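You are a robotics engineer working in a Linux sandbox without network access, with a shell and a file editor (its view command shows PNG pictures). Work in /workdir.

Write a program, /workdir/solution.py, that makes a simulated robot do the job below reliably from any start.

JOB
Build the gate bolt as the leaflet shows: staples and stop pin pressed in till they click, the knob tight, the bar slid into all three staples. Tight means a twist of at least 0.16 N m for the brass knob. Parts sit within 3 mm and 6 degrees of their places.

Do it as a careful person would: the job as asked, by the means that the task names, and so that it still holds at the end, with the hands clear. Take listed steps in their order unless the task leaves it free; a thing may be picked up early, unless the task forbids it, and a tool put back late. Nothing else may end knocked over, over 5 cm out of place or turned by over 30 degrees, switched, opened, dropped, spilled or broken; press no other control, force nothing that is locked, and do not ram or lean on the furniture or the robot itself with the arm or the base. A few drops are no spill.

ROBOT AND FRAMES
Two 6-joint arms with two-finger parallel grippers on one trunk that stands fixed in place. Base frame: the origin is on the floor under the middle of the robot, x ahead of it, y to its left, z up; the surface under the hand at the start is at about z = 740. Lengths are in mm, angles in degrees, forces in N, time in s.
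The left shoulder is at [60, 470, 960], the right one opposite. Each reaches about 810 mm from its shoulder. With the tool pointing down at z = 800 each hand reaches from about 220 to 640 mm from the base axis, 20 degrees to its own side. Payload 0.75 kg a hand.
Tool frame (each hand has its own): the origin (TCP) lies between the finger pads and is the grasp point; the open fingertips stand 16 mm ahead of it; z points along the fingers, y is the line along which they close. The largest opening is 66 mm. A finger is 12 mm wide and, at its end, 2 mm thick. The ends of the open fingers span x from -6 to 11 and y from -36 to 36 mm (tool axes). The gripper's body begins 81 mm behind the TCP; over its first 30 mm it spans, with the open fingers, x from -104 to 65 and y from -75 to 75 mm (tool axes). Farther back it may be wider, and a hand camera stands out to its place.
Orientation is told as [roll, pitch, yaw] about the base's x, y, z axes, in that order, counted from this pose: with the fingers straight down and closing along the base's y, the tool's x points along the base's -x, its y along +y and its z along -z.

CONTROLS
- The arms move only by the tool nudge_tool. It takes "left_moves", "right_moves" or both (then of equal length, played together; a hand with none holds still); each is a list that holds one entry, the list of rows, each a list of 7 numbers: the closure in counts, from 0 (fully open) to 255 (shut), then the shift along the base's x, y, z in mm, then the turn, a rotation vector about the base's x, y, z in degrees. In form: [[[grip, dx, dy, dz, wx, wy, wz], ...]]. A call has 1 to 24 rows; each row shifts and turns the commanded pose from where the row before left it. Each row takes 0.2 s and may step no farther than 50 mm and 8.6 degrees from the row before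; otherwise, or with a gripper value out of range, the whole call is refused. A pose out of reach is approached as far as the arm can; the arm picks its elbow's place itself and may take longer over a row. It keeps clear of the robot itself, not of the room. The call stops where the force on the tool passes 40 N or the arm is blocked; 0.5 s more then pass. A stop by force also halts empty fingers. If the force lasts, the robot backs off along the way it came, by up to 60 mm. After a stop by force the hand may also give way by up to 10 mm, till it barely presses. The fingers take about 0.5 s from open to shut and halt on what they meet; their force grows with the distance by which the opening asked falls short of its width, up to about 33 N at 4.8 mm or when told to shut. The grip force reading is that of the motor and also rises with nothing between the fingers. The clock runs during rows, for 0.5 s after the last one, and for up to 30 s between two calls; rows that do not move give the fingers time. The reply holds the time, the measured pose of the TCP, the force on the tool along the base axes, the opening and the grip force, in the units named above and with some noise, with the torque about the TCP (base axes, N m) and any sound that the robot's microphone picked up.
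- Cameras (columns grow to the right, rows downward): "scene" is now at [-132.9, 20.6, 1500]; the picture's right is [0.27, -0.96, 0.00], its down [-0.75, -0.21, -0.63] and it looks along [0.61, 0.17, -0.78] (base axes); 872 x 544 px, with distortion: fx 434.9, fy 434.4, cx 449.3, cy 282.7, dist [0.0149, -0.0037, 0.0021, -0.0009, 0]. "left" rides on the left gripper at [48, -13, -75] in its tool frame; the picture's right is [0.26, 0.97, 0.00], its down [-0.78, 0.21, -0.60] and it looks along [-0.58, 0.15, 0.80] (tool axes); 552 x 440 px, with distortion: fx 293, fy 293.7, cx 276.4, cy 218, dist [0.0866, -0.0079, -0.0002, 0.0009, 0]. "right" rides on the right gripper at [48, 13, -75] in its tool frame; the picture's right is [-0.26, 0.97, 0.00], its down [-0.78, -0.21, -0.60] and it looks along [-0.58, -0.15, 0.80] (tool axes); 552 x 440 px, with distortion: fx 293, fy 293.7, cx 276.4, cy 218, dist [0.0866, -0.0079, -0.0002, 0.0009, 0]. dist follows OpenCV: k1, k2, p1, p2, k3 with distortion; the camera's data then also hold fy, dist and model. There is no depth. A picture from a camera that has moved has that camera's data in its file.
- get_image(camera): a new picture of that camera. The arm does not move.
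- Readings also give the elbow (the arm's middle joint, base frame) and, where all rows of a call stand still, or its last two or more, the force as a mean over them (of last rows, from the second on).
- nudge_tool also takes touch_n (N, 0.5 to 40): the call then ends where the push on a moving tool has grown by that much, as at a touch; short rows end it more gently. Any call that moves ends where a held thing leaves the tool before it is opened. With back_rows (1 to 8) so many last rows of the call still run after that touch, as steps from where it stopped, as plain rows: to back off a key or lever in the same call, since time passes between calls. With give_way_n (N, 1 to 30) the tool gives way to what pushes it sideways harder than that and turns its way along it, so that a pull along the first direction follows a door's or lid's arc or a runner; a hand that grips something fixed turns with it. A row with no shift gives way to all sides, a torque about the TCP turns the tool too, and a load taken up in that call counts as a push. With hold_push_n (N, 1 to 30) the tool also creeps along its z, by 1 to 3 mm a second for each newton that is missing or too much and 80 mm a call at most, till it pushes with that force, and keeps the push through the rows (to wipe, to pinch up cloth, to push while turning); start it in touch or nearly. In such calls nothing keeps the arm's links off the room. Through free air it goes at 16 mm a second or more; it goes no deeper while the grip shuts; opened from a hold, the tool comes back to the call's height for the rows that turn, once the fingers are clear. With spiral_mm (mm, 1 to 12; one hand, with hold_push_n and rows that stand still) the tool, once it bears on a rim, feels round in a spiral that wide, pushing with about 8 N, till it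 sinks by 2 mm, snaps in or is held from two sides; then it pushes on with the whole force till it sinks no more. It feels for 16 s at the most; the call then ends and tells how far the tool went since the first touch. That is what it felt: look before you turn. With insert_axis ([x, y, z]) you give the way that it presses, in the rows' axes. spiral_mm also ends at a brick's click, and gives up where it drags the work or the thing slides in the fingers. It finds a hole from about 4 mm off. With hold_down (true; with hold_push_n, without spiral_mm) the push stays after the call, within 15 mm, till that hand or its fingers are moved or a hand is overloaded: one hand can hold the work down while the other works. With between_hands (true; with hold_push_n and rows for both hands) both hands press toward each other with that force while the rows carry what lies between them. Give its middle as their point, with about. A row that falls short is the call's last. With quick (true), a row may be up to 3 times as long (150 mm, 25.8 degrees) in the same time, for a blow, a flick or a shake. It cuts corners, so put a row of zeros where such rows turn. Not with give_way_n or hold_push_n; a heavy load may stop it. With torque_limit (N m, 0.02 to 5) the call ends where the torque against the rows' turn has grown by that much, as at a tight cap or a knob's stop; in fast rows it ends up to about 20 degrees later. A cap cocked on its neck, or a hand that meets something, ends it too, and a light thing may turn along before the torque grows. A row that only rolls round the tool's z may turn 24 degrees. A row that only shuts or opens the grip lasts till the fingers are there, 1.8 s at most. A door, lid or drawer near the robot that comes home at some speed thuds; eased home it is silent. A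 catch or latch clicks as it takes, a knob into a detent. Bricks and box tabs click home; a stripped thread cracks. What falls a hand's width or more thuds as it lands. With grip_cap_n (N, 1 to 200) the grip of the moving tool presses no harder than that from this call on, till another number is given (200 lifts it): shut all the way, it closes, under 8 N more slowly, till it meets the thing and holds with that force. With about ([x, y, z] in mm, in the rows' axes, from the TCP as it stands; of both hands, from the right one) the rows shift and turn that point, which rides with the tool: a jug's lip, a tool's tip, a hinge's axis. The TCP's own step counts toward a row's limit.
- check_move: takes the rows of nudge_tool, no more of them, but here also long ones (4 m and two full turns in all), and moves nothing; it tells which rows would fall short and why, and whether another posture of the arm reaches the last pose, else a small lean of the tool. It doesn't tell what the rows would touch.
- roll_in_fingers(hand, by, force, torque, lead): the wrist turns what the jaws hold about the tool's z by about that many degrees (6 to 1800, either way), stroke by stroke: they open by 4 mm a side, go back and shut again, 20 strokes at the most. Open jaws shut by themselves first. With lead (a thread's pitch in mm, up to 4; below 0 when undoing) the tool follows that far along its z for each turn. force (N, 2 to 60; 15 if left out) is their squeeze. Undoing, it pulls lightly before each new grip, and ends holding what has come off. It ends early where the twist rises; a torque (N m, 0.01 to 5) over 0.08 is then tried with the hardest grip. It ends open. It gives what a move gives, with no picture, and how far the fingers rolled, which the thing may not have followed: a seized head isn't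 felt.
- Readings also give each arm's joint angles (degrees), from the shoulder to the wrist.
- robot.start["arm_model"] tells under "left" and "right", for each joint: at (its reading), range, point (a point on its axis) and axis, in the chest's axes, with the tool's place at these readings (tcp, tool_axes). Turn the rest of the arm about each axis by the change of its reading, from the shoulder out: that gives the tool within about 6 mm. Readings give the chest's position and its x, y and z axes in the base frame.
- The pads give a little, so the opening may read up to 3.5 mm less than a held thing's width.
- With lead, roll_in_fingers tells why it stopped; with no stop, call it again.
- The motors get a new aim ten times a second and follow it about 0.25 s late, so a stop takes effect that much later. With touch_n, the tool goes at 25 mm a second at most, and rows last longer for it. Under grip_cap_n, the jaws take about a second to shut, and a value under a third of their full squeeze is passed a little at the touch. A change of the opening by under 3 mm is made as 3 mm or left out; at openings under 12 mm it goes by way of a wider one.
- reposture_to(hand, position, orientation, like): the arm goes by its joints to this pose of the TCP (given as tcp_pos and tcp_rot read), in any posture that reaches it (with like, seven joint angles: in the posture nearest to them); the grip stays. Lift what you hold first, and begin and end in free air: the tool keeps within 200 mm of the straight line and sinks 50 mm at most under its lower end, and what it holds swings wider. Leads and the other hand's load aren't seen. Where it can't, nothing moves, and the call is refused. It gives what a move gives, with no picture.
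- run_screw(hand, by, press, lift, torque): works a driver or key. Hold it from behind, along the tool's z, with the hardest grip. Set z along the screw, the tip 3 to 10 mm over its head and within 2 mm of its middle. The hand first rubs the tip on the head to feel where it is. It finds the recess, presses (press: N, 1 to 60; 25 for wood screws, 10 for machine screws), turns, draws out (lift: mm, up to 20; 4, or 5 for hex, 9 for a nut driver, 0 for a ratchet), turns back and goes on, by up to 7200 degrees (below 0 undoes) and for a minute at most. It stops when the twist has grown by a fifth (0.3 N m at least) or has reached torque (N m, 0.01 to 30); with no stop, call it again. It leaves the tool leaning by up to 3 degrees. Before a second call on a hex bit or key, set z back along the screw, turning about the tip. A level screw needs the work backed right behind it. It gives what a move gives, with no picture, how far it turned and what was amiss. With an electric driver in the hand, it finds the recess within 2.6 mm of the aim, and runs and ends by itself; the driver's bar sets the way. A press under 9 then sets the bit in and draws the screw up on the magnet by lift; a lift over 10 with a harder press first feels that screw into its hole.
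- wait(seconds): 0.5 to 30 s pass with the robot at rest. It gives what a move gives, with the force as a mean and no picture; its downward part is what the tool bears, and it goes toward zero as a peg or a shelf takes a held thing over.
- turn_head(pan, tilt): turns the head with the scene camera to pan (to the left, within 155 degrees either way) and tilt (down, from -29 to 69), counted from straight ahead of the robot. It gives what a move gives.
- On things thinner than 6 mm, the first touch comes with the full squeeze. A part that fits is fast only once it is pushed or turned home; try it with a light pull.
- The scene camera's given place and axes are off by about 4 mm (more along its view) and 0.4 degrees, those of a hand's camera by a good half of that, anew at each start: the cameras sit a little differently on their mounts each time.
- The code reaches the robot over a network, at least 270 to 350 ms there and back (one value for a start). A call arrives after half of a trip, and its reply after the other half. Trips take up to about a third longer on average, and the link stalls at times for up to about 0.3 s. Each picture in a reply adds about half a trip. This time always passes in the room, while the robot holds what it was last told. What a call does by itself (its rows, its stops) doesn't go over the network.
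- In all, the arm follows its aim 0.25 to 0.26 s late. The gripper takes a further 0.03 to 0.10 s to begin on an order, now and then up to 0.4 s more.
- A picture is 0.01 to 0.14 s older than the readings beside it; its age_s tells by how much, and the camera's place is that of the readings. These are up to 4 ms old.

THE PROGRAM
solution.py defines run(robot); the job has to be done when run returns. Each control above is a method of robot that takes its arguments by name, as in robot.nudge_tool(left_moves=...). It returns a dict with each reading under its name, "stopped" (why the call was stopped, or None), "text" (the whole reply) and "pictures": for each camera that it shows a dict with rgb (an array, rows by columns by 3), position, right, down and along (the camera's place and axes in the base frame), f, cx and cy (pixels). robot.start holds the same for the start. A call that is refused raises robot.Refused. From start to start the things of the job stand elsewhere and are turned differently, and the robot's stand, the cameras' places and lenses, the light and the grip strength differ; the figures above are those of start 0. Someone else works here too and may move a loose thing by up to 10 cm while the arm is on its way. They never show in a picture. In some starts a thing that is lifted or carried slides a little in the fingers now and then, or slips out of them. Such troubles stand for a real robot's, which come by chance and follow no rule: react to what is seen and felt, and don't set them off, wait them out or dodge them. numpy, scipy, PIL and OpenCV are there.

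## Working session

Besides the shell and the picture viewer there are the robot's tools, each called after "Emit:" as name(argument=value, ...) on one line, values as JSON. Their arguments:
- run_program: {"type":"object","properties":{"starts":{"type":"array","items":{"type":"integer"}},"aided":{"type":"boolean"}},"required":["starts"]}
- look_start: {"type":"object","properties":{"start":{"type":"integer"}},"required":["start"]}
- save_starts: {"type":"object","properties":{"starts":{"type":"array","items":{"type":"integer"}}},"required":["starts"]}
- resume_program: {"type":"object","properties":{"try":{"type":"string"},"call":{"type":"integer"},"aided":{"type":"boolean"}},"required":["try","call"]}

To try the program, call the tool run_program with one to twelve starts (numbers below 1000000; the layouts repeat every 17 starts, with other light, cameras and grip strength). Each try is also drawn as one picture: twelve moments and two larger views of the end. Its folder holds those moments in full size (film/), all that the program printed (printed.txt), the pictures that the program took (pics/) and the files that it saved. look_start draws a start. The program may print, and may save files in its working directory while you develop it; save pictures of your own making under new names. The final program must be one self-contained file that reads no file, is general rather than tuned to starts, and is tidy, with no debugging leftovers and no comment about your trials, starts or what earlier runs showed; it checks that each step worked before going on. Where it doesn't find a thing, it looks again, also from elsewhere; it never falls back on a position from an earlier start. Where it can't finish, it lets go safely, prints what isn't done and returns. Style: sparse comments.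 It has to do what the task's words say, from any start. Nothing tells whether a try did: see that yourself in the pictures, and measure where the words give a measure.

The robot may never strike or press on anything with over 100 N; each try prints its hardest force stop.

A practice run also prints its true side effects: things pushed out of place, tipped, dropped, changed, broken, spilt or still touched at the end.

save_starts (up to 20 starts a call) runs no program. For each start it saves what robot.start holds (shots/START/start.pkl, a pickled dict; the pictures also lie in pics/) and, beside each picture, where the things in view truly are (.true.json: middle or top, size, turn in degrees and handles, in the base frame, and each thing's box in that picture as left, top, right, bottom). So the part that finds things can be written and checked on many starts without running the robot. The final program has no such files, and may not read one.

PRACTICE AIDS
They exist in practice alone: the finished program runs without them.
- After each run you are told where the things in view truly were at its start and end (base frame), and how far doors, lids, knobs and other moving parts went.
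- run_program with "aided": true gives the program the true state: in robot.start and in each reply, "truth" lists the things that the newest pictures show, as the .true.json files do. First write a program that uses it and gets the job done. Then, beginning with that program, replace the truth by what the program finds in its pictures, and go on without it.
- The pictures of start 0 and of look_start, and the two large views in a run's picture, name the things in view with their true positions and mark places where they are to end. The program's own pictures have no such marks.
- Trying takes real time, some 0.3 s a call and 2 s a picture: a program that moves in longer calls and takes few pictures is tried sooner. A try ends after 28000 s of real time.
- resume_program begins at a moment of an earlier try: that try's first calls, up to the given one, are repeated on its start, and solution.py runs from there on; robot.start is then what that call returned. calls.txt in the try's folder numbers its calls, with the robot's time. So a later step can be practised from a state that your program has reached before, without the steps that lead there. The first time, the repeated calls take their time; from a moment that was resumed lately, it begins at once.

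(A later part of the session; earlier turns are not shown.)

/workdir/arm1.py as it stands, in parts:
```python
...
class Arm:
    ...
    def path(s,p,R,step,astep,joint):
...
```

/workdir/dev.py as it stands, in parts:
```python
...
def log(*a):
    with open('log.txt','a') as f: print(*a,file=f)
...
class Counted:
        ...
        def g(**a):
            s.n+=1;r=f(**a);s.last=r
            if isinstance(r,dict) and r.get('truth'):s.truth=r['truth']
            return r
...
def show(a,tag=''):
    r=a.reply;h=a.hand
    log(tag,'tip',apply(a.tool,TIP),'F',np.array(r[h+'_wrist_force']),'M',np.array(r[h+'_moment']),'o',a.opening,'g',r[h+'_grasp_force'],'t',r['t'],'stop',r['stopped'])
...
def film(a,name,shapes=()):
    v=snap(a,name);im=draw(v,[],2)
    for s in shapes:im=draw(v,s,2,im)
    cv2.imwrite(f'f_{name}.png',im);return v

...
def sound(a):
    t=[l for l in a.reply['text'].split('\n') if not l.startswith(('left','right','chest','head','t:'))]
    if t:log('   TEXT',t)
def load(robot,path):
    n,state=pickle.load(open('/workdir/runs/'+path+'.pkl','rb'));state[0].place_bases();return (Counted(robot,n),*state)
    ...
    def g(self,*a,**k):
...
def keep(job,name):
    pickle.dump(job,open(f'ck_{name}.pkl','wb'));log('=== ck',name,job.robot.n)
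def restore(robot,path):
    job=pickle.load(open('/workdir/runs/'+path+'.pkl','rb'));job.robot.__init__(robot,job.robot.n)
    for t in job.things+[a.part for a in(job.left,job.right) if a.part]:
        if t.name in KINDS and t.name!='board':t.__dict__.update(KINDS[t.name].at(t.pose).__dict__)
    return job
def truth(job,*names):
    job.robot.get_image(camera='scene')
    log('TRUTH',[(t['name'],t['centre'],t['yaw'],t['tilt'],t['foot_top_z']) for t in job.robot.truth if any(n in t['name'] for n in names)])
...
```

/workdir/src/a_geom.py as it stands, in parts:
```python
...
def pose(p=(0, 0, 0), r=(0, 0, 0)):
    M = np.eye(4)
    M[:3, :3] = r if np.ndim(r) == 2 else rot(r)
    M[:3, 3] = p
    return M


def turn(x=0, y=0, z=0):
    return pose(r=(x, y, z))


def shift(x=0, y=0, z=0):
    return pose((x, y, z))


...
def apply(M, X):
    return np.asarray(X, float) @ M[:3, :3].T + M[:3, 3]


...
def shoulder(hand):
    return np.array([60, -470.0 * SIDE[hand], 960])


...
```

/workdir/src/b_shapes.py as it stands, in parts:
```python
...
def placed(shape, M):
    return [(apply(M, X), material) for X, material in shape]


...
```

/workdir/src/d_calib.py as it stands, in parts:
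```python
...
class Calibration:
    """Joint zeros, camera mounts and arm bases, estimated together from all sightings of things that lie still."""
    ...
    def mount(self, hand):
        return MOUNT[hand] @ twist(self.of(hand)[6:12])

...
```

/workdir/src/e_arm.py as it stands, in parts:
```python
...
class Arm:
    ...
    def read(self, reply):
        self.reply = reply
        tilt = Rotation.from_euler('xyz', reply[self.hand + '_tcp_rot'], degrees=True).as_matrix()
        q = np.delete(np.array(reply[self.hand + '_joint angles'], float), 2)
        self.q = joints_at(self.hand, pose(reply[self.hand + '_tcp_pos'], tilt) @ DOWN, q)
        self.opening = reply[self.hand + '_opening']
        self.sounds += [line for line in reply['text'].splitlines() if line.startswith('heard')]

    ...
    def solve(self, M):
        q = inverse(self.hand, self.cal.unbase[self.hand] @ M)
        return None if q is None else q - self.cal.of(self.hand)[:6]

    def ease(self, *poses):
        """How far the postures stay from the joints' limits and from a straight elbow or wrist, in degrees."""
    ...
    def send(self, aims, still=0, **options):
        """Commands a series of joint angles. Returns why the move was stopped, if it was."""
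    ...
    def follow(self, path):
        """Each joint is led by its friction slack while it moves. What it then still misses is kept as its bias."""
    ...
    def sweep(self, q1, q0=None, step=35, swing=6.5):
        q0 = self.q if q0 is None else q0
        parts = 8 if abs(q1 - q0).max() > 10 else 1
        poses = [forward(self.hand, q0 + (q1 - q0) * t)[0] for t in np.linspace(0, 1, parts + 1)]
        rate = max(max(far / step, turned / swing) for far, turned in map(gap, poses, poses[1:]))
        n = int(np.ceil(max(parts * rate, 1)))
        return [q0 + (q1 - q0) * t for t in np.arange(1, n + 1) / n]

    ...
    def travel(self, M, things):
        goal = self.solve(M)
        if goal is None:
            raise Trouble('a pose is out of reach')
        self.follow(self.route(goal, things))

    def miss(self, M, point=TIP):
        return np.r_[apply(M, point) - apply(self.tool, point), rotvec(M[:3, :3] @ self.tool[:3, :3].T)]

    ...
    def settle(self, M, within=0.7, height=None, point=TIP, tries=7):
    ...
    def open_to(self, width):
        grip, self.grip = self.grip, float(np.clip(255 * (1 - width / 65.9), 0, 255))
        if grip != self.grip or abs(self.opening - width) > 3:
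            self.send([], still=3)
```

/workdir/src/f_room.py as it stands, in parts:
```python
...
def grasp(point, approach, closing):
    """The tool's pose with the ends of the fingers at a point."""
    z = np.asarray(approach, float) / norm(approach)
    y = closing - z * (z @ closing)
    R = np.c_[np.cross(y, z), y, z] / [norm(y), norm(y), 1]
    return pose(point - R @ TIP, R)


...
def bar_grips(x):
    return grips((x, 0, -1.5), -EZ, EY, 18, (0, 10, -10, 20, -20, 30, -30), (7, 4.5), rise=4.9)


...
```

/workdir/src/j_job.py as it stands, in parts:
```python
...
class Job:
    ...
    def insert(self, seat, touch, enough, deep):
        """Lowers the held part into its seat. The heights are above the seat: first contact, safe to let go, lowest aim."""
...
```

View /workdir/v/a.png

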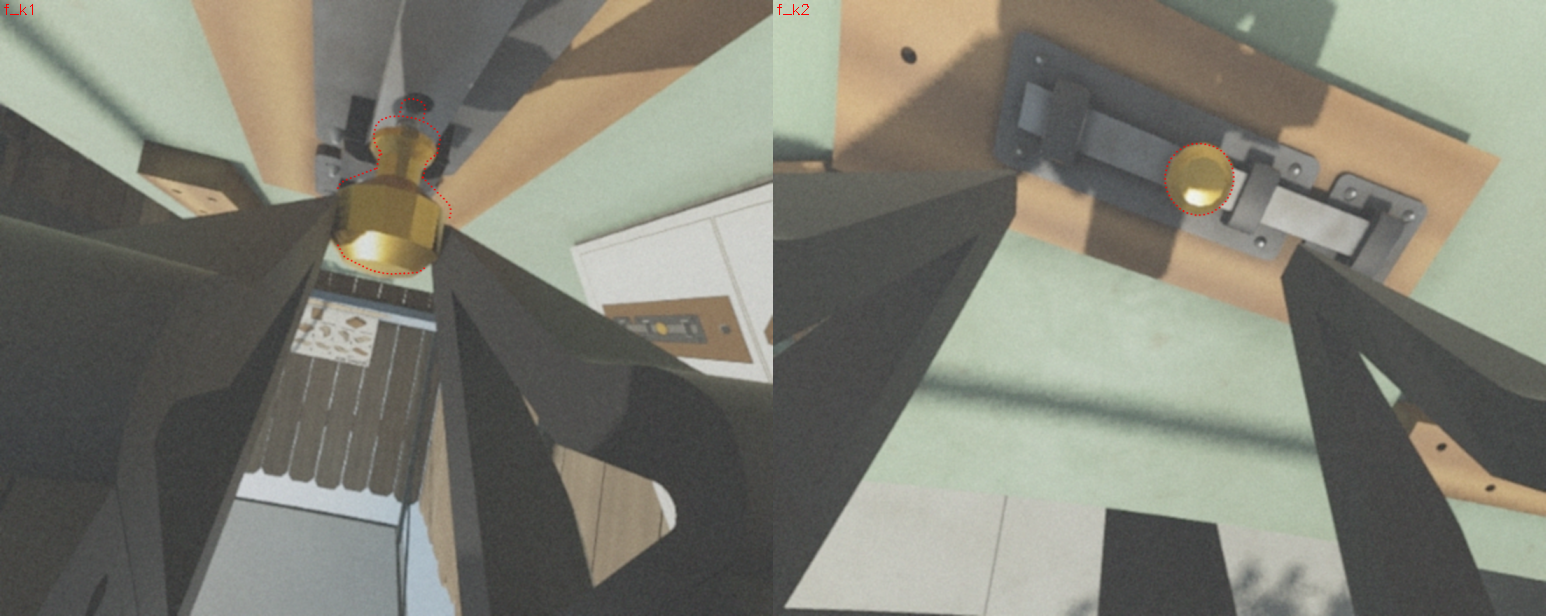

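```bash
cd /workdir && python - <<'E'
import json,glob
for f in sorted(glob.glob('shots/*/pics/*scene.true.json'))[:3]:
    d=json.load(open(f));d=d if isinstance(d,list) else d.get('things',d)
    for t in d:
        if any(k in t['name'] for k in('knob','pin','guide')):print({k:v for k,v in t.items() if k!='box'})
E
cat > solution.py <<'E'
import sys;sys.path.insert(0,'/workdir')
from dev import *
def run(robot):
    job=restore(robot,'030_start0/ck_stand');a=job.left;seat=job.board.pose@job.seat
    c=apply(seat,(0,0,5+17.5))
    Gs=[pose(c-(0,0,-16.2),(turn(z=d)@DOWN)[:3,:3])@shift(-3.5) for d in range(0,360,15)]
    Gs=[pose(c+(0,0,16.2),(turn(z=d)@DOWN)[:3,:3]) for d in range(0,360,15)]
    G=min(Gs,key=lambda G:abs(a.solve(G)[5]));log(a.solve(G),a.ease(G))
    a.open_to(42);a.travel(shift(z=35)@G,job.things);film(a,'k3',[placed(KNOB,seat@shift(z=5))])
    a.settle(shift(z=12)@G,1.5,3);a.settle(G,.7,1.,tries=5);show(a);keep(job,'around')
    for i in range(3):
        r=job.robot.roll_in_fingers(hand='left',by=720,force=30,torque=0.22,lead=1.0);a.read(r);sound(a);show(a);log(a.q,a.miss(G));truth(job,'knob','bar','board','guide')
E
```

```text
{'name': 'guide staple', 'centre': [357.0, 183.0, 747.0], 'size': [14.0, 32.0, 34.0], 'yaw': 163.0, 'tilt': 90, 'foot_top_z': [740.0, 754.0]}
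{'name': 'guide staple', 'centre': [573.0, -258.0, 747.0], 'size': [14.0, 32.0, 34.0], 'yaw': 4.0, 'tilt': 90, 'foot_top_z': [740.0, 754.0]}
{'name': 'guide staple', 'centre': [314.0, 8.0, 747.0], 'size': [14.0, 32.0, 34.0], 'yaw': -56.0, 'tilt': 90, 'foot_top_z': [740.0, 754.0]}
{'name': 'brass knob', 'centre': [302.0, -158.0, 753.0], 'size': [27.0, 27.0, 40.0], 'yaw': -145.0, 'tilt': 90, 'foot_top_z': [740.0, 767.0]}
{'name': 'stop pin', 'centre': [343.0, -347.0, 748.0], 'size': [16.0, 16.0, 34.0], 'yaw': -60.0, 'tilt': 90, 'foot_top_z': [740.0, 756.0]}
{'name': 'guide staple', 'centre': [394.0, -456.0, 747.0], 'size': [14.0, 32.0, 34.0], 'yaw': -49.0, 'tilt': 90, 'foot_top_z': [740.0, 754.0]}
{'name': 'guide staple', 'centre': [475.0, -156.0, 747.0], 'size': [14.0, 32.0, 34.0], 'yaw': 56.0, 'tilt': 90, 'foot_top_z': [740.0, 754.0]}
{'name': 'guide staple', 'centre': [481.0, -55.0, 747.0], 'size': [14.0, 32.0, 34.0], 'yaw': 140.0, 'tilt': 90, 'foot_top_z': [740.0, 754.0]}
{'name': 'brass knob', 'centre': [312.0, -34.0, 753.0], 'size': [27.0, 27.0, 40.0], 'yaw': -157.0, 'tilt': 90, 'foot_top_z': [740.0, 767.0]}
{'name': 'stop pin', 'centre': [321.0, -304.0, 748.0], 'size': [16.0, 16.0, 34.0], 'yaw': 81.0, 'tilt': 90, 'foot_top_z': [740.0, 756.0]}
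{'name': 'guide staple', 'centre': [643.0, 91.0, 747.0], 'size': [14.0, 32.0, 34.0], 'yaw': 64.0, 'tilt': 90, 'foot_top_z': [740.0, 754.0]}
{'name': 'guide staple', 'centre': [496.0, -123.0, 747.0], 'size': [14.0, 32.0, 34.0], 'yaw': 115.0, 'tilt': 90, 'foot_top_z': [740.0, 754.0]}
{'name': 'guide staple', 'centre': [412.0, 101.0, 747.0], 'size': [14.0, 32.0, 34.0], 'yaw': 104.0, 'tilt': 90, 'foot_top_z': [740.0, 754.0]}
{'name': 'brass knob', 'centre': [526.0, -29.0, 753.0], 'size': [27.0, 27.0, 40.0], 'yaw': -118.0, 'tilt': 90, 'foot_top_z': [740.0, 767.0]}
{'name': 'stop pin', 'centre': [347.0, -261.0, 748.0], 'size': [16.0, 16.0, 34.0], 'yaw': -58.0, 'tilt': 90, 'foot_top_z': [740.0, 756.0]}
```

Emit:
resume_program(try="030_start0", call=537, aided=true)

```text
start 0: the program ran to its end; ended at 1196 s after 13 calls; force stops 0; side effects: bolt knob is still touched; picture: runs/031_start0/film.png
truly, at the start (base frame, mm): oak show board middle [558.0, 98.0, 758.0], turned -86.0 degrees; back plate middle [403.0, 539.0, 753.0], turned 66.0 degrees; keeper plate middle [351.0, 354.0, 757.0], turned 44.0 degrees; slide bar middle [515.0, 417.0, 754.0], turned -168.0 degrees; guide staple middle [357.0, 183.0, 747.0], turned 163.0 degrees; guide staple middle [573.0, -258.0, 747.0], turned 4.0 degrees; guide staple middle [314.0, 8.0, 747.0], turned -56.0 degrees; brass knob middle [302.0, -158.0, 753.0], turned -145.0 degrees; stop pin middle [343.0, -347.0, 748.0], turned -60.0 degrees; staple rack middle [370.0, -180.0, 752.0], turned -90.0 degrees; plate rest middle [381.0, 389.0, 747.0], turned -72.0 degrees
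truly, at the end (base frame, mm): oak show board middle [516.0, 137.0, 758.0], turned -96.0 degrees; back plate middle [517.0, 147.0, 770.0], turned -96.0 degrees; keeper plate middle [504.0, 36.0, 770.0], turned -96.0 degrees; slide bar middle [513.0, 118.0, 779.0], turned -97.0 degrees; guide staple middle [522.0, 192.0, 774.0], turned 84.0 degrees; guide staple middle [504.0, 36.0, 774.0], turned 84.0 degrees; guide staple middle [512.0, 102.0, 774.0], turned 83.0 degrees; brass knob middle [516.0, 135.0, 803.0], turned 178.0 degrees; stop pin middle [343.0, -347.0, 748.0], turned -60.0 degrees; leaflet middle [770.0, 124.0, 873.0], turned -96.0 degrees; plate rest middle [382.0, 389.0, 747.0], turned -72.0 degrees; staple rack middle [370.0, -180.0, 752.0], turned -90.0 degrees
```

```bash
cd /workdir && W=700 ./L 031 'travel|send|fit' | sed 's/oak show //; s/slide //; s/\.0,/,/g' | tail -70
```

```text
[37.3  52.39 51.52 -2.07 75.56 5.24] 15.524574927953523
537-538 open_to 42 o=41.9 
541-543 settle @[516.9 135.6 835.7] 1.50 3 => True miss [-0.3 -0. 0.1 -0.2 -0. -0. ] F[5, -4.2, -0.2] 
543-544 settle @[516.9 135.6 823.7] 0.70 1.00 => True miss [-0.1 0.4 -0.8 0.1 0.2 0. ] F[1, -1.6, -1.4] 
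 tip [513.98 136.96 808.27] F [ 1. -1.6 -1.4] M [-0.04 -0.07 0.03] o 41.9 g 0.1 t 1095.4 stop None
=== ck around 544
      *** 545 [] the arm has no room for the strokes
   TEXT ['fingers rolled: 256.0', 'strokes: 6', 'stopped: the arm has no room for the strokes']
 tip [520.67 134.03 801.45] F [ 1.1 -1.9 -0.1] M [-0.15 -0.13 0.15] o 25.9 g 32.8 t 1134.1 stop the arm has no room for the strokes
[  37.49 51.86 53.77 -2.75 72.78 -174.9 ] [ -6.79 3.32 6.04 1.95 -0.16 -179.48]
TRUTH [('board', [516, 137, 758.0], -96, 0, [740, 777.0]), ('bar', [513, 117, 779.0], -96, 0, [773, 785.0]), ('guide staple', [522, 192, 774.0], 84, 0, [757, 791.0]), ('guide staple', [504, 36, 774.0], 84, 0, [757, 792.0]), ('guide staple', [512, 102, 774.0], 83, 0, [757, 791.0]), ('brass knob', [515, 135, 803.0], -153, 0, [782, 823.0])]
      *** 547 [] the arm has no room for the strokes
   TEXT ['fingers rolled: 3.0', 'strokes: 3', 'stopped: the arm has no room for the strokes']
 tip [519.04 133.93 799.05] F [ 2.7 -1. 1.5] M [-0.15 0.05 0.09] o 25.6 g 32.8 t 1163.5 stop the arm has no room for the strokes
[  37.89 51.76 54.47 -3.59 72.24 -175.01] [ -5.17 3.42 8.43 2.62 0.89 -178.7 ]
TRUTH [('board', [516, 137, 758.0], -96, 0, [740, 777.0]), ('bar', [513, 116, 779.0], -97, 0, [773, 785.0]), ('guide staple', [522, 192, 774.0], 84, 0, [757, 791.0]), ('guide staple', [504, 36, 774.0], 84, 0, [757, 792.0]), ('guide staple', [512, 102, 774.0], 83, 0, [757, 791.0]), ('brass knob', [515, 134, 803.0], -153, 0, [782, 823.0])]
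      *** 549 [] the arm has no room for the strokes
   TEXT ['fingers rolled: 28.0', 'strokes: 3', 'stopped: the arm has no room for the strokes']
 tip [518.26 136.69 794.57] F [ 3.6 -2.8 -0.8] M [-0.02 0.06 0.13] o 23.7 g 33.0 t 1195.5 stop the arm has no room for the strokes
[  37.86 51.74 55.4 -3.65 71.47 -155.16] [ -4.39 0.66 12.92 -2.42 -0.6 161.42]
TRUTH [('board', [516, 137, 758.0], -96, 0, [740, 777.0]), ('bar', [513, 118, 779.0], -97, 0, [773, 785.0]), ('guide staple', [522, 192, 774.0], 84, 0, [757, 791.0]), ('guide staple', [504, 36, 774.0], 84, 0, [757, 792.0]), ('guide staple', [512, 102, 774.0], 83, 0, [757, 791.0]), ('brass knob', [516, 135, 803.0], 178, 0, [782, 823.0])]
```

```bash
cd /workdir
cat > solution.py <<'E'
import sys;sys.path.insert(0,'/workdir')
from dev import *
def run(robot):
    job=restore(robot,'031_start0/ck_around');a=job.left;seat=job.board.pose@job.seat
    E6=np.eye(6)[5];O=np.zeros(3)
    def kn():
        job.robot.get_image(camera='scene');return [(t['centre'],t['yaw'],t['foot_top_z'][1]) for t in job.robot.truth if 'knob' in t['name'] or 'board' in t['name']]
    h=5.5
    for i in range(8):
        a.open_to(44)
        G0=pose(apply(seat,(0,0,h+17.5+16.2)),DOWN[:3,:3]);G=G0@turn(z=a.solve(G0)[5]-155)
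        q=a.q.copy();q[5]=155;a.follow(a.sweep(q));a.settle(G,.7,1.2,O,4)
        a.open_to(0);log('shut',a.opening,a.miss(G,O));hit=False
        for j in range(4):
            st=a.send([a.aim-E6*77],torque_limit=0.12)
            log('  turn',a.robot.n,a.q[5].round(1),'aim',a.aim[5].round(1),'Mz',a.reply['left_moment'][2],'o',a.opening,a.miss(G,O)[:3].round(1),st)
            if st:hit=True;break
        log(kn());h-=.85
        if hit:
            keep(job,f'hit{i}')
            if i>=4:break
    for j in range(12):
        st=a.send([a.aim-E6*2],still=3)
        log('  step',a.robot.n,a.q[5].round(1),'aim',a.aim[5].round(1),'Mz',a.reply['left_moment'][2],'o',a.opening,st,kn())
E
```

```text
(no output)
```

Emit:
resume_program(try="031_start0", call=544, aided=true)

```text
start 0: the program ran to its end; ended at 1375 s after 119 calls; force stops 0; side effects: bolt knob is still touched; picture: runs/032_start0/film.png
truly, at the start (base frame, mm): oak show board middle [558.0, 98.0, 758.0], turned -86.0 degrees; back plate middle [403.0, 539.0, 753.0], turned 66.0 degrees; keeper plate middle [351.0, 354.0, 757.0], turned 44.0 degrees; slide bar middle [515.0, 417.0, 754.0], turned -168.0 degrees; guide staple middle [357.0, 183.0, 747.0], turned 163.0 degrees; guide staple middle [573.0, -258.0, 747.0], turned 4.0 degrees; guide staple middle [314.0, 8.0, 747.0], turned -56.0 degrees; brass knob middle [302.0, -158.0, 753.0], turned -145.0 degrees; stop pin middle [343.0, -347.0, 748.0], turned -60.0 degrees; staple rack middle [370.0, -180.0, 752.0], turned -90.0 degrees; plate rest middle [381.0, 389.0, 747.0], turned -72.0 degrees
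truly, at the end (base frame, mm): oak show board middle [516.0, 137.0, 758.0], turned -96.0 degrees; back plate middle [517.0, 147.0, 770.0], turned -96.0 degrees; keeper plate middle [504.0, 36.0, 770.0], turned -96.0 degrees; slide bar middle [514.0, 120.0, 779.0], turned -97.0 degrees; guide staple middle [522.0, 192.0, 774.0], turned 84.0 degrees; guide staple middle [504.0, 36.0, 774.0], turned 84.0 degrees; guide staple middle [512.0, 102.0, 774.0], turned 83.0 degrees; brass knob middle [516.0, 138.0, 797.0], turned 99.0 degrees; stop pin middle [343.0, -347.0, 748.0], turned -60.0 degrees; leaflet middle [770.0, 124.0, 873.0], turned -96.0 degrees; plate rest middle [382.0, 389.0, 747.0], turned -72.0 degrees; staple rack middle [370.0, -180.0, 752.0], turned -90.0 degrees
```

```bash
cd /workdir && W=200 ./L 032 'travel|send|fit|open_to|settle' | sed 's/oak show //; s/slide //; s/\.0,/,/g' | tail -70
```

```text
shut 25.3 [ 0.97 -0.93 0.29 -0.18 -0.14 -0.1 ]
  turn 553 78.4 aim 77.7 Mz 0.12 o 25.3 [-0.2 -1. 0.6] None
  turn 554 1.6 aim 0.7 Mz 0.14 o 25.3 [ 0.1 -0.9 0.7] None
  turn 555 -75.7 aim -76.3 Mz 0.09 o 25.3 [ 0.7 -0.2 1. ] None
  turn 556 -152.9 aim -153.3 Mz 0.11 o 25.3 [ 1.6 -1.9 1.1] None
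[([516, 137, 758.0], -96, 777.0), ([515, 136, 803.0], 155, 823.0)]
shut 25.6 [-0.06 -0.34 -0.78 0.23 -0.03 -0.01]
  turn 564 78.4 aim 77.7 Mz 0.13 o 25.3 [ 0.9 -0.2 -0.6] None
  turn 565 1.7 aim 0.7 Mz 0.1 o 25.3 [ 0.8 -2.5 -0.6] None
  turn 566 -75.8 aim -76.3 Mz 0.1 o 25.3 [-0.2 -1.7 -0.1] None
  turn 567 -152.7 aim -153.3 Mz 0.13 o 25.3 [-0.5 -1.4 -0.3] None
[([516, 137, 758.0], -96, 777.0), ([515, 136, 802.0], -147, 823.0)]
shut 25.9 [ 0.6 -0.49 -0.31 0.87 -0.36 -0.12]
  turn 576 78.1 aim 77.4 Mz 0.08 o 25.9 [ 1.7 -0.8 0.1] None
  turn 577 1.2 aim 0.4 Mz 0.16 o 25.9 [ 0.9 -1.2 0.6] None
  turn 578 -75.9 aim -76.6 Mz 0.05 o 25.9 [ 0.6 -0.4 0.7] None
  turn 579 -153.0 aim -153.6 Mz 0.12 o 25.9 [0.4 0.2 0.5] None
[([516, 137, 758.0], -96, 777.0), ([515, 134, 801.0], -93, 822.0)]
shut 25.6 [-1.8 2.19 -1.32 0.33 0.6 0.08]
  turn 590 78.5 aim 77.6 Mz 0.14 o 25.6 [ 1.1 2.2 -0.8] None
  turn 591 1.4 aim 0.6 Mz 0.11 o 25.6 [ 0.8 -0.5 -0.7] None
  turn 592 -75.9 aim -76.4 Mz 0.09 o 25.6 [-0.7 0.1 -0.2] None
  turn 593 -152.7 aim -153.4 Mz 0.12 o 25.6 [-1.7 1.5 -0.4] None
[([516, 137, 758.0], -96, 777.0), ([515, 133, 800.0], -44, 821.0)]
shut 25.3 [ 0.12 0.84 -0.21 0.18 0.06 0.08]
  turn 601 78.3 aim 77.4 Mz 0.09 o 25.3 [0.1 1.3 0.1] None
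  turn 602 1.3 aim 0.4 Mz 0.14 o 25.3 [0.1 1.7 0.3] None
  turn 603 -75.9 aim -76.6 Mz 0.12 o 25.3 [0.5 1.9 0.4] None
  turn 604 -152.7 aim -153.6 Mz 0.13 o 25.3 [0.9 1.2 0.7] None
[([516, 137, 758.0], -96, 777.0), ([515, 133, 799.0], 8, 820.0)]
shut 25.3 [-0.29 2.1 0.48 0.07 0.46 0.27]
  turn 615 78.3 aim 77.6 Mz 0.14 o 25.3 [0.9 2.1 0.9] None
  turn 616 1.4 aim 0.6 Mz 0.15 o 25.3 [0.8 0.2 0.9] None
  turn 617 -75.6 aim -76.4 Mz 0.13 o 25.3 [-0.4 0.7 0.7] None
  turn 618 -152.7 aim -153.4 Mz 0.14 o 25.3 [-0.5 1.2 0.7] None
[([516, 137, 758.0], -96, 777.0), ([515, 133, 799.0], 62, 819.0)]
shut 25.9 [ 0.53 0.14 1.1 -0.05 0.05 0.07]
  turn 626 78.5 aim 77.7 Mz 0.09 o 25.9 [0. 0.2 1.3] None
  turn 627 1.1 aim 0.7 Mz 0.1 o 25.9 [0.2 0.4 1.3] None
  turn 628 -75.8 aim -76.3 Mz 0.09 o 25.9 [0.7 0.1 1.5] None
  turn 629 -152.8 aim -153.3 Mz 0.24 o 25.9 [ 0.4 -0.4 1.8] None
[([516, 137, 758.0], -96, 777.0), ([516, 135, 798.0], 115, 818.0)]
shut 25.9 [-0.18 0.04 -0.15 0.04 0.1 0.07]
      *** 638 [] stopped in row 3 (left hand): the torque grew by the amount asked; the commanded pose is now the measured one
  turn 638 148.0 aim 148.0 Mz -0.15 o 25.6 [-0.4 0.8 -0.2] stopped in row 3 (left hand): the torque grew by the amount asked; the commanded pose is now the measured one
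[([516, 137, 758.0], -96, 777.0), ([515, 135, 797.0], 103, 818.0)]
=== ck hit7 639
  step 640 147.6 aim 146.0 Mz 0.4 o 25.3 None [([516, 137, 758.0], -96, 777.0), ([516, 135, 797.0], 103, 818.0)]
  step 642 145.9 aim 144.0 Mz 0.45 o 25.3 None [([516, 137, 758.0], -96, 777.0), ([516, 135, 797.0], 101, 818.0)]
  step 644 143.7 aim 142.0 Mz 0.47 o 25.3 None [([516, 137, 758.0], -96, 777.0), ([516, 135, 797.0], 99, 818.0)]
  step 646 141.7 aim 140.0 Mz 0.49 o 25.6 None [([516, 137, 758.0], -96, 777.0), ([516, 135, 797.0], 99, 818.0)]
  step 648 139.1 aim 138.0 Mz 0.45 o 25.6 None [([516, 137, 758.0], -96, 777.0), ([516, 137, 797.0], 99, 818.0)]
  step 650 137.4 aim 136.0 Mz 0.45 o 25.6 None [([516, 137, 758.0], -96, 777.0), ([516, 137, 797.0], 99, 818.0)]
  step 652 135.1 aim 134.0 Mz 0.09 o 25.3 None [([516, 137, 758.0], -96, 777.0), ([516, 137, 797.0], 99, 818.0)]
  step 654 132.7 aim 132.0 Mz 0.12 o 25.3 None [([516, 137, 758.0], -96, 777.0), ([516, 137, 797.0], 99, 818.0)]
  step 656 131.3 aim 130.0 Mz 0.23 o 25.0 None [([516, 137, 758.0], -96, 777.0), ([516, 138, 797.0], 99, 818.0)]
  step 658 128.8 aim 128.0 Mz 0.19 o 25.0 None [([516, 137, 758.0], -96, 777.0), ([516, 138, 797.0], 99, 818.0)]
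  step 660 126.9 aim 126.0 Mz 0.21 o 24.6 None [([516, 137, 758.0], -96, 777.0), ([516, 138, 797.0], 99, 818.0)]
  step 662 124.9 aim 124.0 Mz 0.31 o 24.6 None [([516, 137, 758.0], -96, 777.0), ([516, 138, 797.0], 99, 818.0)]
```

```bash
cd /workdir
cat > /tmp/t.py <<'E'
import sys;sys.path.insert(0,'/workdir')
from dev import *
class R:start=pickle.load(open('shots/0/start.pkl','rb'));n=0
a=Arm(R,'left',Calibration())
K=KINDS
def pressopts(top):return [grasp(top,rot(ac*t)@-EZ,ac) for ac in (rot(a*EZ)@EX for a in range(0,360,30)) for t in(0,8,-8,16,-16,24,-24)]
T={'back':[shift(z=4)@turn(z=d)@g.pose for d in(0,180) for g in K['back plate'].mount if abs(g.pose[0,2])<.3],
'keeper':[shift(z=4)@turn(z=d)@g.pose for d in(0,180) for g in K['keeper plate'].mount if abs(g.pose[2,2])>.95],
'keeper0':[shift(z=4)@turn(z=d)@g.pose for d in(0,180) for g in K['keeper plate'].mount if abs(g.pose[2,2])>.999],
'staple':[shift(z=9+h)@turn(z=d)@K['staple'].mount[0].pose for d in(0,180) for h in(0,)],
'stapleH':[shift(z=45)@turn(z=d)@K['staple'].mount[0].pose for d in(0,180) for h in(0,)],
'press':pressopts(np.array([0,0,25.])),
'bar':[shift(z=11)@g.pose for g in bar_grips(0) if abs(g.pose[2,2])>.9],
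'knob':[shift(z=22)@turn(z=d)@K['knob'].mount[0].pose for d in range(0,360,15)],
'vert':[shift(z=17+40)@turn(z=d)@DOWN for d in range(0,360,90)],
'peg':[grasp(np.array([0,0,2.5]),rot(ac*t)@-EZ,ac) for ac in (rot(a*EZ)@EX for a in range(0,360,30)) for t in(0,10,20,30,40)]}
rs=range(240,760,30);print(' '*12,*[f'{r:4d}' for r in rs])
for n,Gs in T.items():
  for phi in((0,30,60,90,120,150,180) if n[:4] in('stap',) else (0,45,90) if n in('back','keeper','bar') else (0,)):
    print(f'{n:8s}{phi:4d}',*[f"{max(a.ease(pose(shoulder('left')*[1,1,0]+[0,0,768],(0,0,-35))@shift(r)@turn(z=phi)@G) for G in Gs):4.0f}" for r in rs])
for i in range(17,34):
    d=pickle.load(open(f'data/scene_{i}.pkl','rb'));print(i%17,type(d),[(t['name'][:6],t['centre'][:2],t['yaw']) for t in d[1] if t['name'] in('oak show board','staple rack','plate rest','leaflet')])
E
python /tmp/t.py; cat /tmp/det.py
```

```text
              240  270  300  330  360  390  420  450  480  510  540  570  600  630  660  690  720  750
back       0   36   43   50   57   60   61   61   55   52   48   43   40   32   18   -2  -90  -90  -90
back      45   32   39   46   53   60   61   61   55   52   49   47   37   24    8  -90  -90  -90  -90
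back      90   23   29   35   40   44   49   53   58   50   40   29   15  -10  -90  -90  -90  -90  -90
keeper     0   34   40   47   55   58   59   58   58   50   48   39   39   27   13  -12  -90  -90  -90
keeper    45   31   37   44   51   58   60   61   53   49   47   45   34   21    4  -90  -90  -90  -90
keeper    90   34   40   47   55   58   59   58   58   50   48   39   39   27   13  -12  -90  -90  -90
keeper0    0   20   24   28   32   37   42   48   54   50   40   29   15  -10  -90  -90  -90  -90  -90
staple     0  -12  -12  -12  -12  -12  -12  -12  -20  -20  -20  -20  -20  -20  -20  -22  -14   -4   -4
staple    30   -2   -0    1    3    5    8   14   19   25   24   22   21   21   21   23   14   -2  -90
staple    60    6    8   11   14   19   24   28   33   38   44   41   32   22    9  -11  -90  -90  -90
staple    90    8   11   15   19   22   26   30   34   33   22   10   -9  -90  -90  -90  -90  -90  -90
staple   120    6    8   11   14   19   24   28   33   38   44   41   32   22    9  -11  -90  -90  -90
staple   150   -2   -0    1    3    5    8   14   19   25   24   22   21   21   21   23   14   -2  -90
staple   180  -12  -12  -12  -12  -12  -12  -12  -20  -20  -20  -20  -20  -20  -20  -22  -14   -4   -4
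stapleH    0  -12  -12  -12  -12  -12  -12  -12  -20  -20  -20  -20  -20  -20  -23  -16   -8    1    4
stapleH   30   -1    3    8   12   16   20   24   27   25   23   22   21   22   23   26   22    6  -90
stapleH   60   12   15   19   23   27   31   35   39   44   48   50   41   30   17   -4  -90  -90  -90
stapleH   90   13   16   19   23   26   30   33   37   39   31   18   -1  -90  -90  -90  -90  -90  -90
stapleH  120   12   15   19   23   27   31   35   39   44   48   50   41   30   17   -4  -90  -90  -90
stapleH  150   -1    3    8   12   16   20   24   27   25   23   22   21   22   23   26   22    6  -90
stapleH  180  -12  -12  -12  -12  -12  -12  -12  -20  -20  -20  -20  -20  -20  -23  -16   -8    1    4
press      0   40   47   53   55   58   63   62   58   55   51   45   39   35   27   11  -12  -90  -90
bar        0   37   44   51   56   57   62   56   55   49   44   42   33   33   20    2  -90  -90  -90
bar       45   33   40   46   54   58   59   59   54   49   48   45   38   26   10  -90  -90  -90  -90
bar       90   23   29   35   42   47   52   56   57   50   40   29   14  -10  -90  -90  -90  -90  -90
knob       0   11   14   18   22   25   29   33   37   42   47   46   42   40   30   25   19   12   -1
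vert       0   22   28   35   41   46   50   55   58   49   39   28   13  -14  -90  -90  -90  -90  -90
peg        0   49   52   52   58   57   63   61   57   50   49   44   34   31   28   21    7  -12  -90
0 <class 'tuple'> [('oak sh', [558.0, 98.0], -86.0), ('plate ', [381.0, 389.0], -72.0), ('staple', [370.0, -180.0], -90.0)]
1 <class 'tuple'> [('oak sh', [617.0, 76.0], 93.0), ('plate ', [398.0, 364.0], -110.0), ('staple', [370.0, -230.0], -90.0)]
2 <class 'tuple'> [('oak sh', [556.0, -42.0], -104.0), ('staple', [370.0, -280.0], -90.0), ('plate ', [381.0, 268.0], -105.0)]
3 <class 'tuple'> [('oak sh', [587.0, 124.0], -87.0), ('plate ', [373.0, 467.0], -87.0)]
4 <class 'tuple'> [('oak sh', [515.0, 62.0], -95.0), ('plate ', [345.0, 370.0], -90.0), ('staple', [320.0, -180.0], -90.0)]
5 <class 'tuple'> [('oak sh', [561.0, 76.0], -93.0), ('plate ', [432.0, 418.0], -83.0), ('staple', [370.0, -180.0], -90.0)]
6 <class 'tuple'> [('oak sh', [547.0, -26.0], 81.0), ('plate ', [477.0, 377.0], -65.0)]
7 <class 'tuple'> [('oak sh', [542.0, -3.0], -87.0), ('plate ', [402.0, 354.0], -99.0), ('staple', [370.0, -180.0], -90.0)]
8 <class 'tuple'> [('oak sh', [529.0, 125.0], 155.0), ('plate ', [380.0, 389.0], -81.0), ('staple', [370.0, -180.0], -90.0)]
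9 <class 'tuple'> [('oak sh', [546.0, 180.0], -101.0), ('plate ', [460.0, 500.0], -93.0)]
10 <class 'tuple'> [('oak sh', [525.0, 160.0], -90.0), ('plate ', [395.0, 470.0], -90.0)]
11 <class 'tuple'> [('oak sh', [499.0, 173.0], -175.0), ('plate ', [370.0, 390.0], -92.0), ('staple', [370.0, -180.0], -90.0)]
12 <class 'tuple'> [('oak sh', [559.0, 133.0], 79.0), ('plate ', [358.0, 495.0], -91.0)]
13 <class 'tuple'> [('oak sh', [617.0, 202.0], -89.0), ('plate ', [431.0, 539.0], -71.0)]
14 <class 'tuple'> [('oak sh', [511.0, -42.0], -95.0), ('staple', [370.0, -280.0], -90.0), ('plate ', [362.0, 242.0], -85.0)]
15 <class 'tuple'> [('oak sh', [566.0, -16.0], -91.0), ('staple', [370.0, -280.0], -90.0), ('plate ', [370.0, 238.0], -99.0)]
16 <class 'tuple'> [('oak sh', [590.0, -94.0], 107.0), ('staple', [353.0, -271.0], -93.0)]
import sys;sys.path.insert(0,'/workdir')
from dev import *
ims=[]
for s in map(int,sys.argv[1:]) if sys.argv[1:] else range(17,34):
    p,T=pickle.load(open(f'/workdir/data/scene_{s}.pkl','rb'));v0=unpack(p);t0=time.time()
    T=[t for t in map(from_truth,T) if t]
    v,leaf=table_and_leaflet(v0);line=f'{s} leaf {leaf.pose[:2,3].round()} {heading(leaf.pose[:,0]):.0f} {leaf.hi[0,1]-leaf.lo[0,1]:.0f}|'
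    im=draw(v,leaf.shape[:1] and [(leaf.shape[0][0],'metal')],2,M=leaf.pose);mid,half=np.array([470,50,TABLE]),(220,680)
    err=lambda th:min([norm((t.centre-th.centre)[:2]) for t in T if t.name==th.name]+[999])
    for name in('board','rack','rest','back plate','bar','keeper plate','knob'):
        sc,M=spot(v,KINDS[name],mid,half);th=KINDS[name].at(M);e=err(th)
        line+=f' {name[:4]} {sc:.2f} e{e:.0f}'+('!!' if 20<e<999 else '')
        im=draw(v0,th.shape,2,im,M=th.pose)
        if name=='rest':rest=th
        else:v=v.without(placed(th.shape,th.pose),4)
    v=v.without(placed(rest.shape,rest.pose),2)
    for g in specks(v,mid,half)[:6]:
        c=next(iter(g.values()))[1].centre;t=min(T,key=lambda t:norm(t.centre-c))
        line+=f" {t.name[:2] if norm(t.centre-c)<25 else '--'}:{g.get('staple',[0])[0]:.2f}/{g.get('pin',[0])[0]:.2f}"
    print(line);ims.append(im[150:900])
sheet(ims[:4],2)
```

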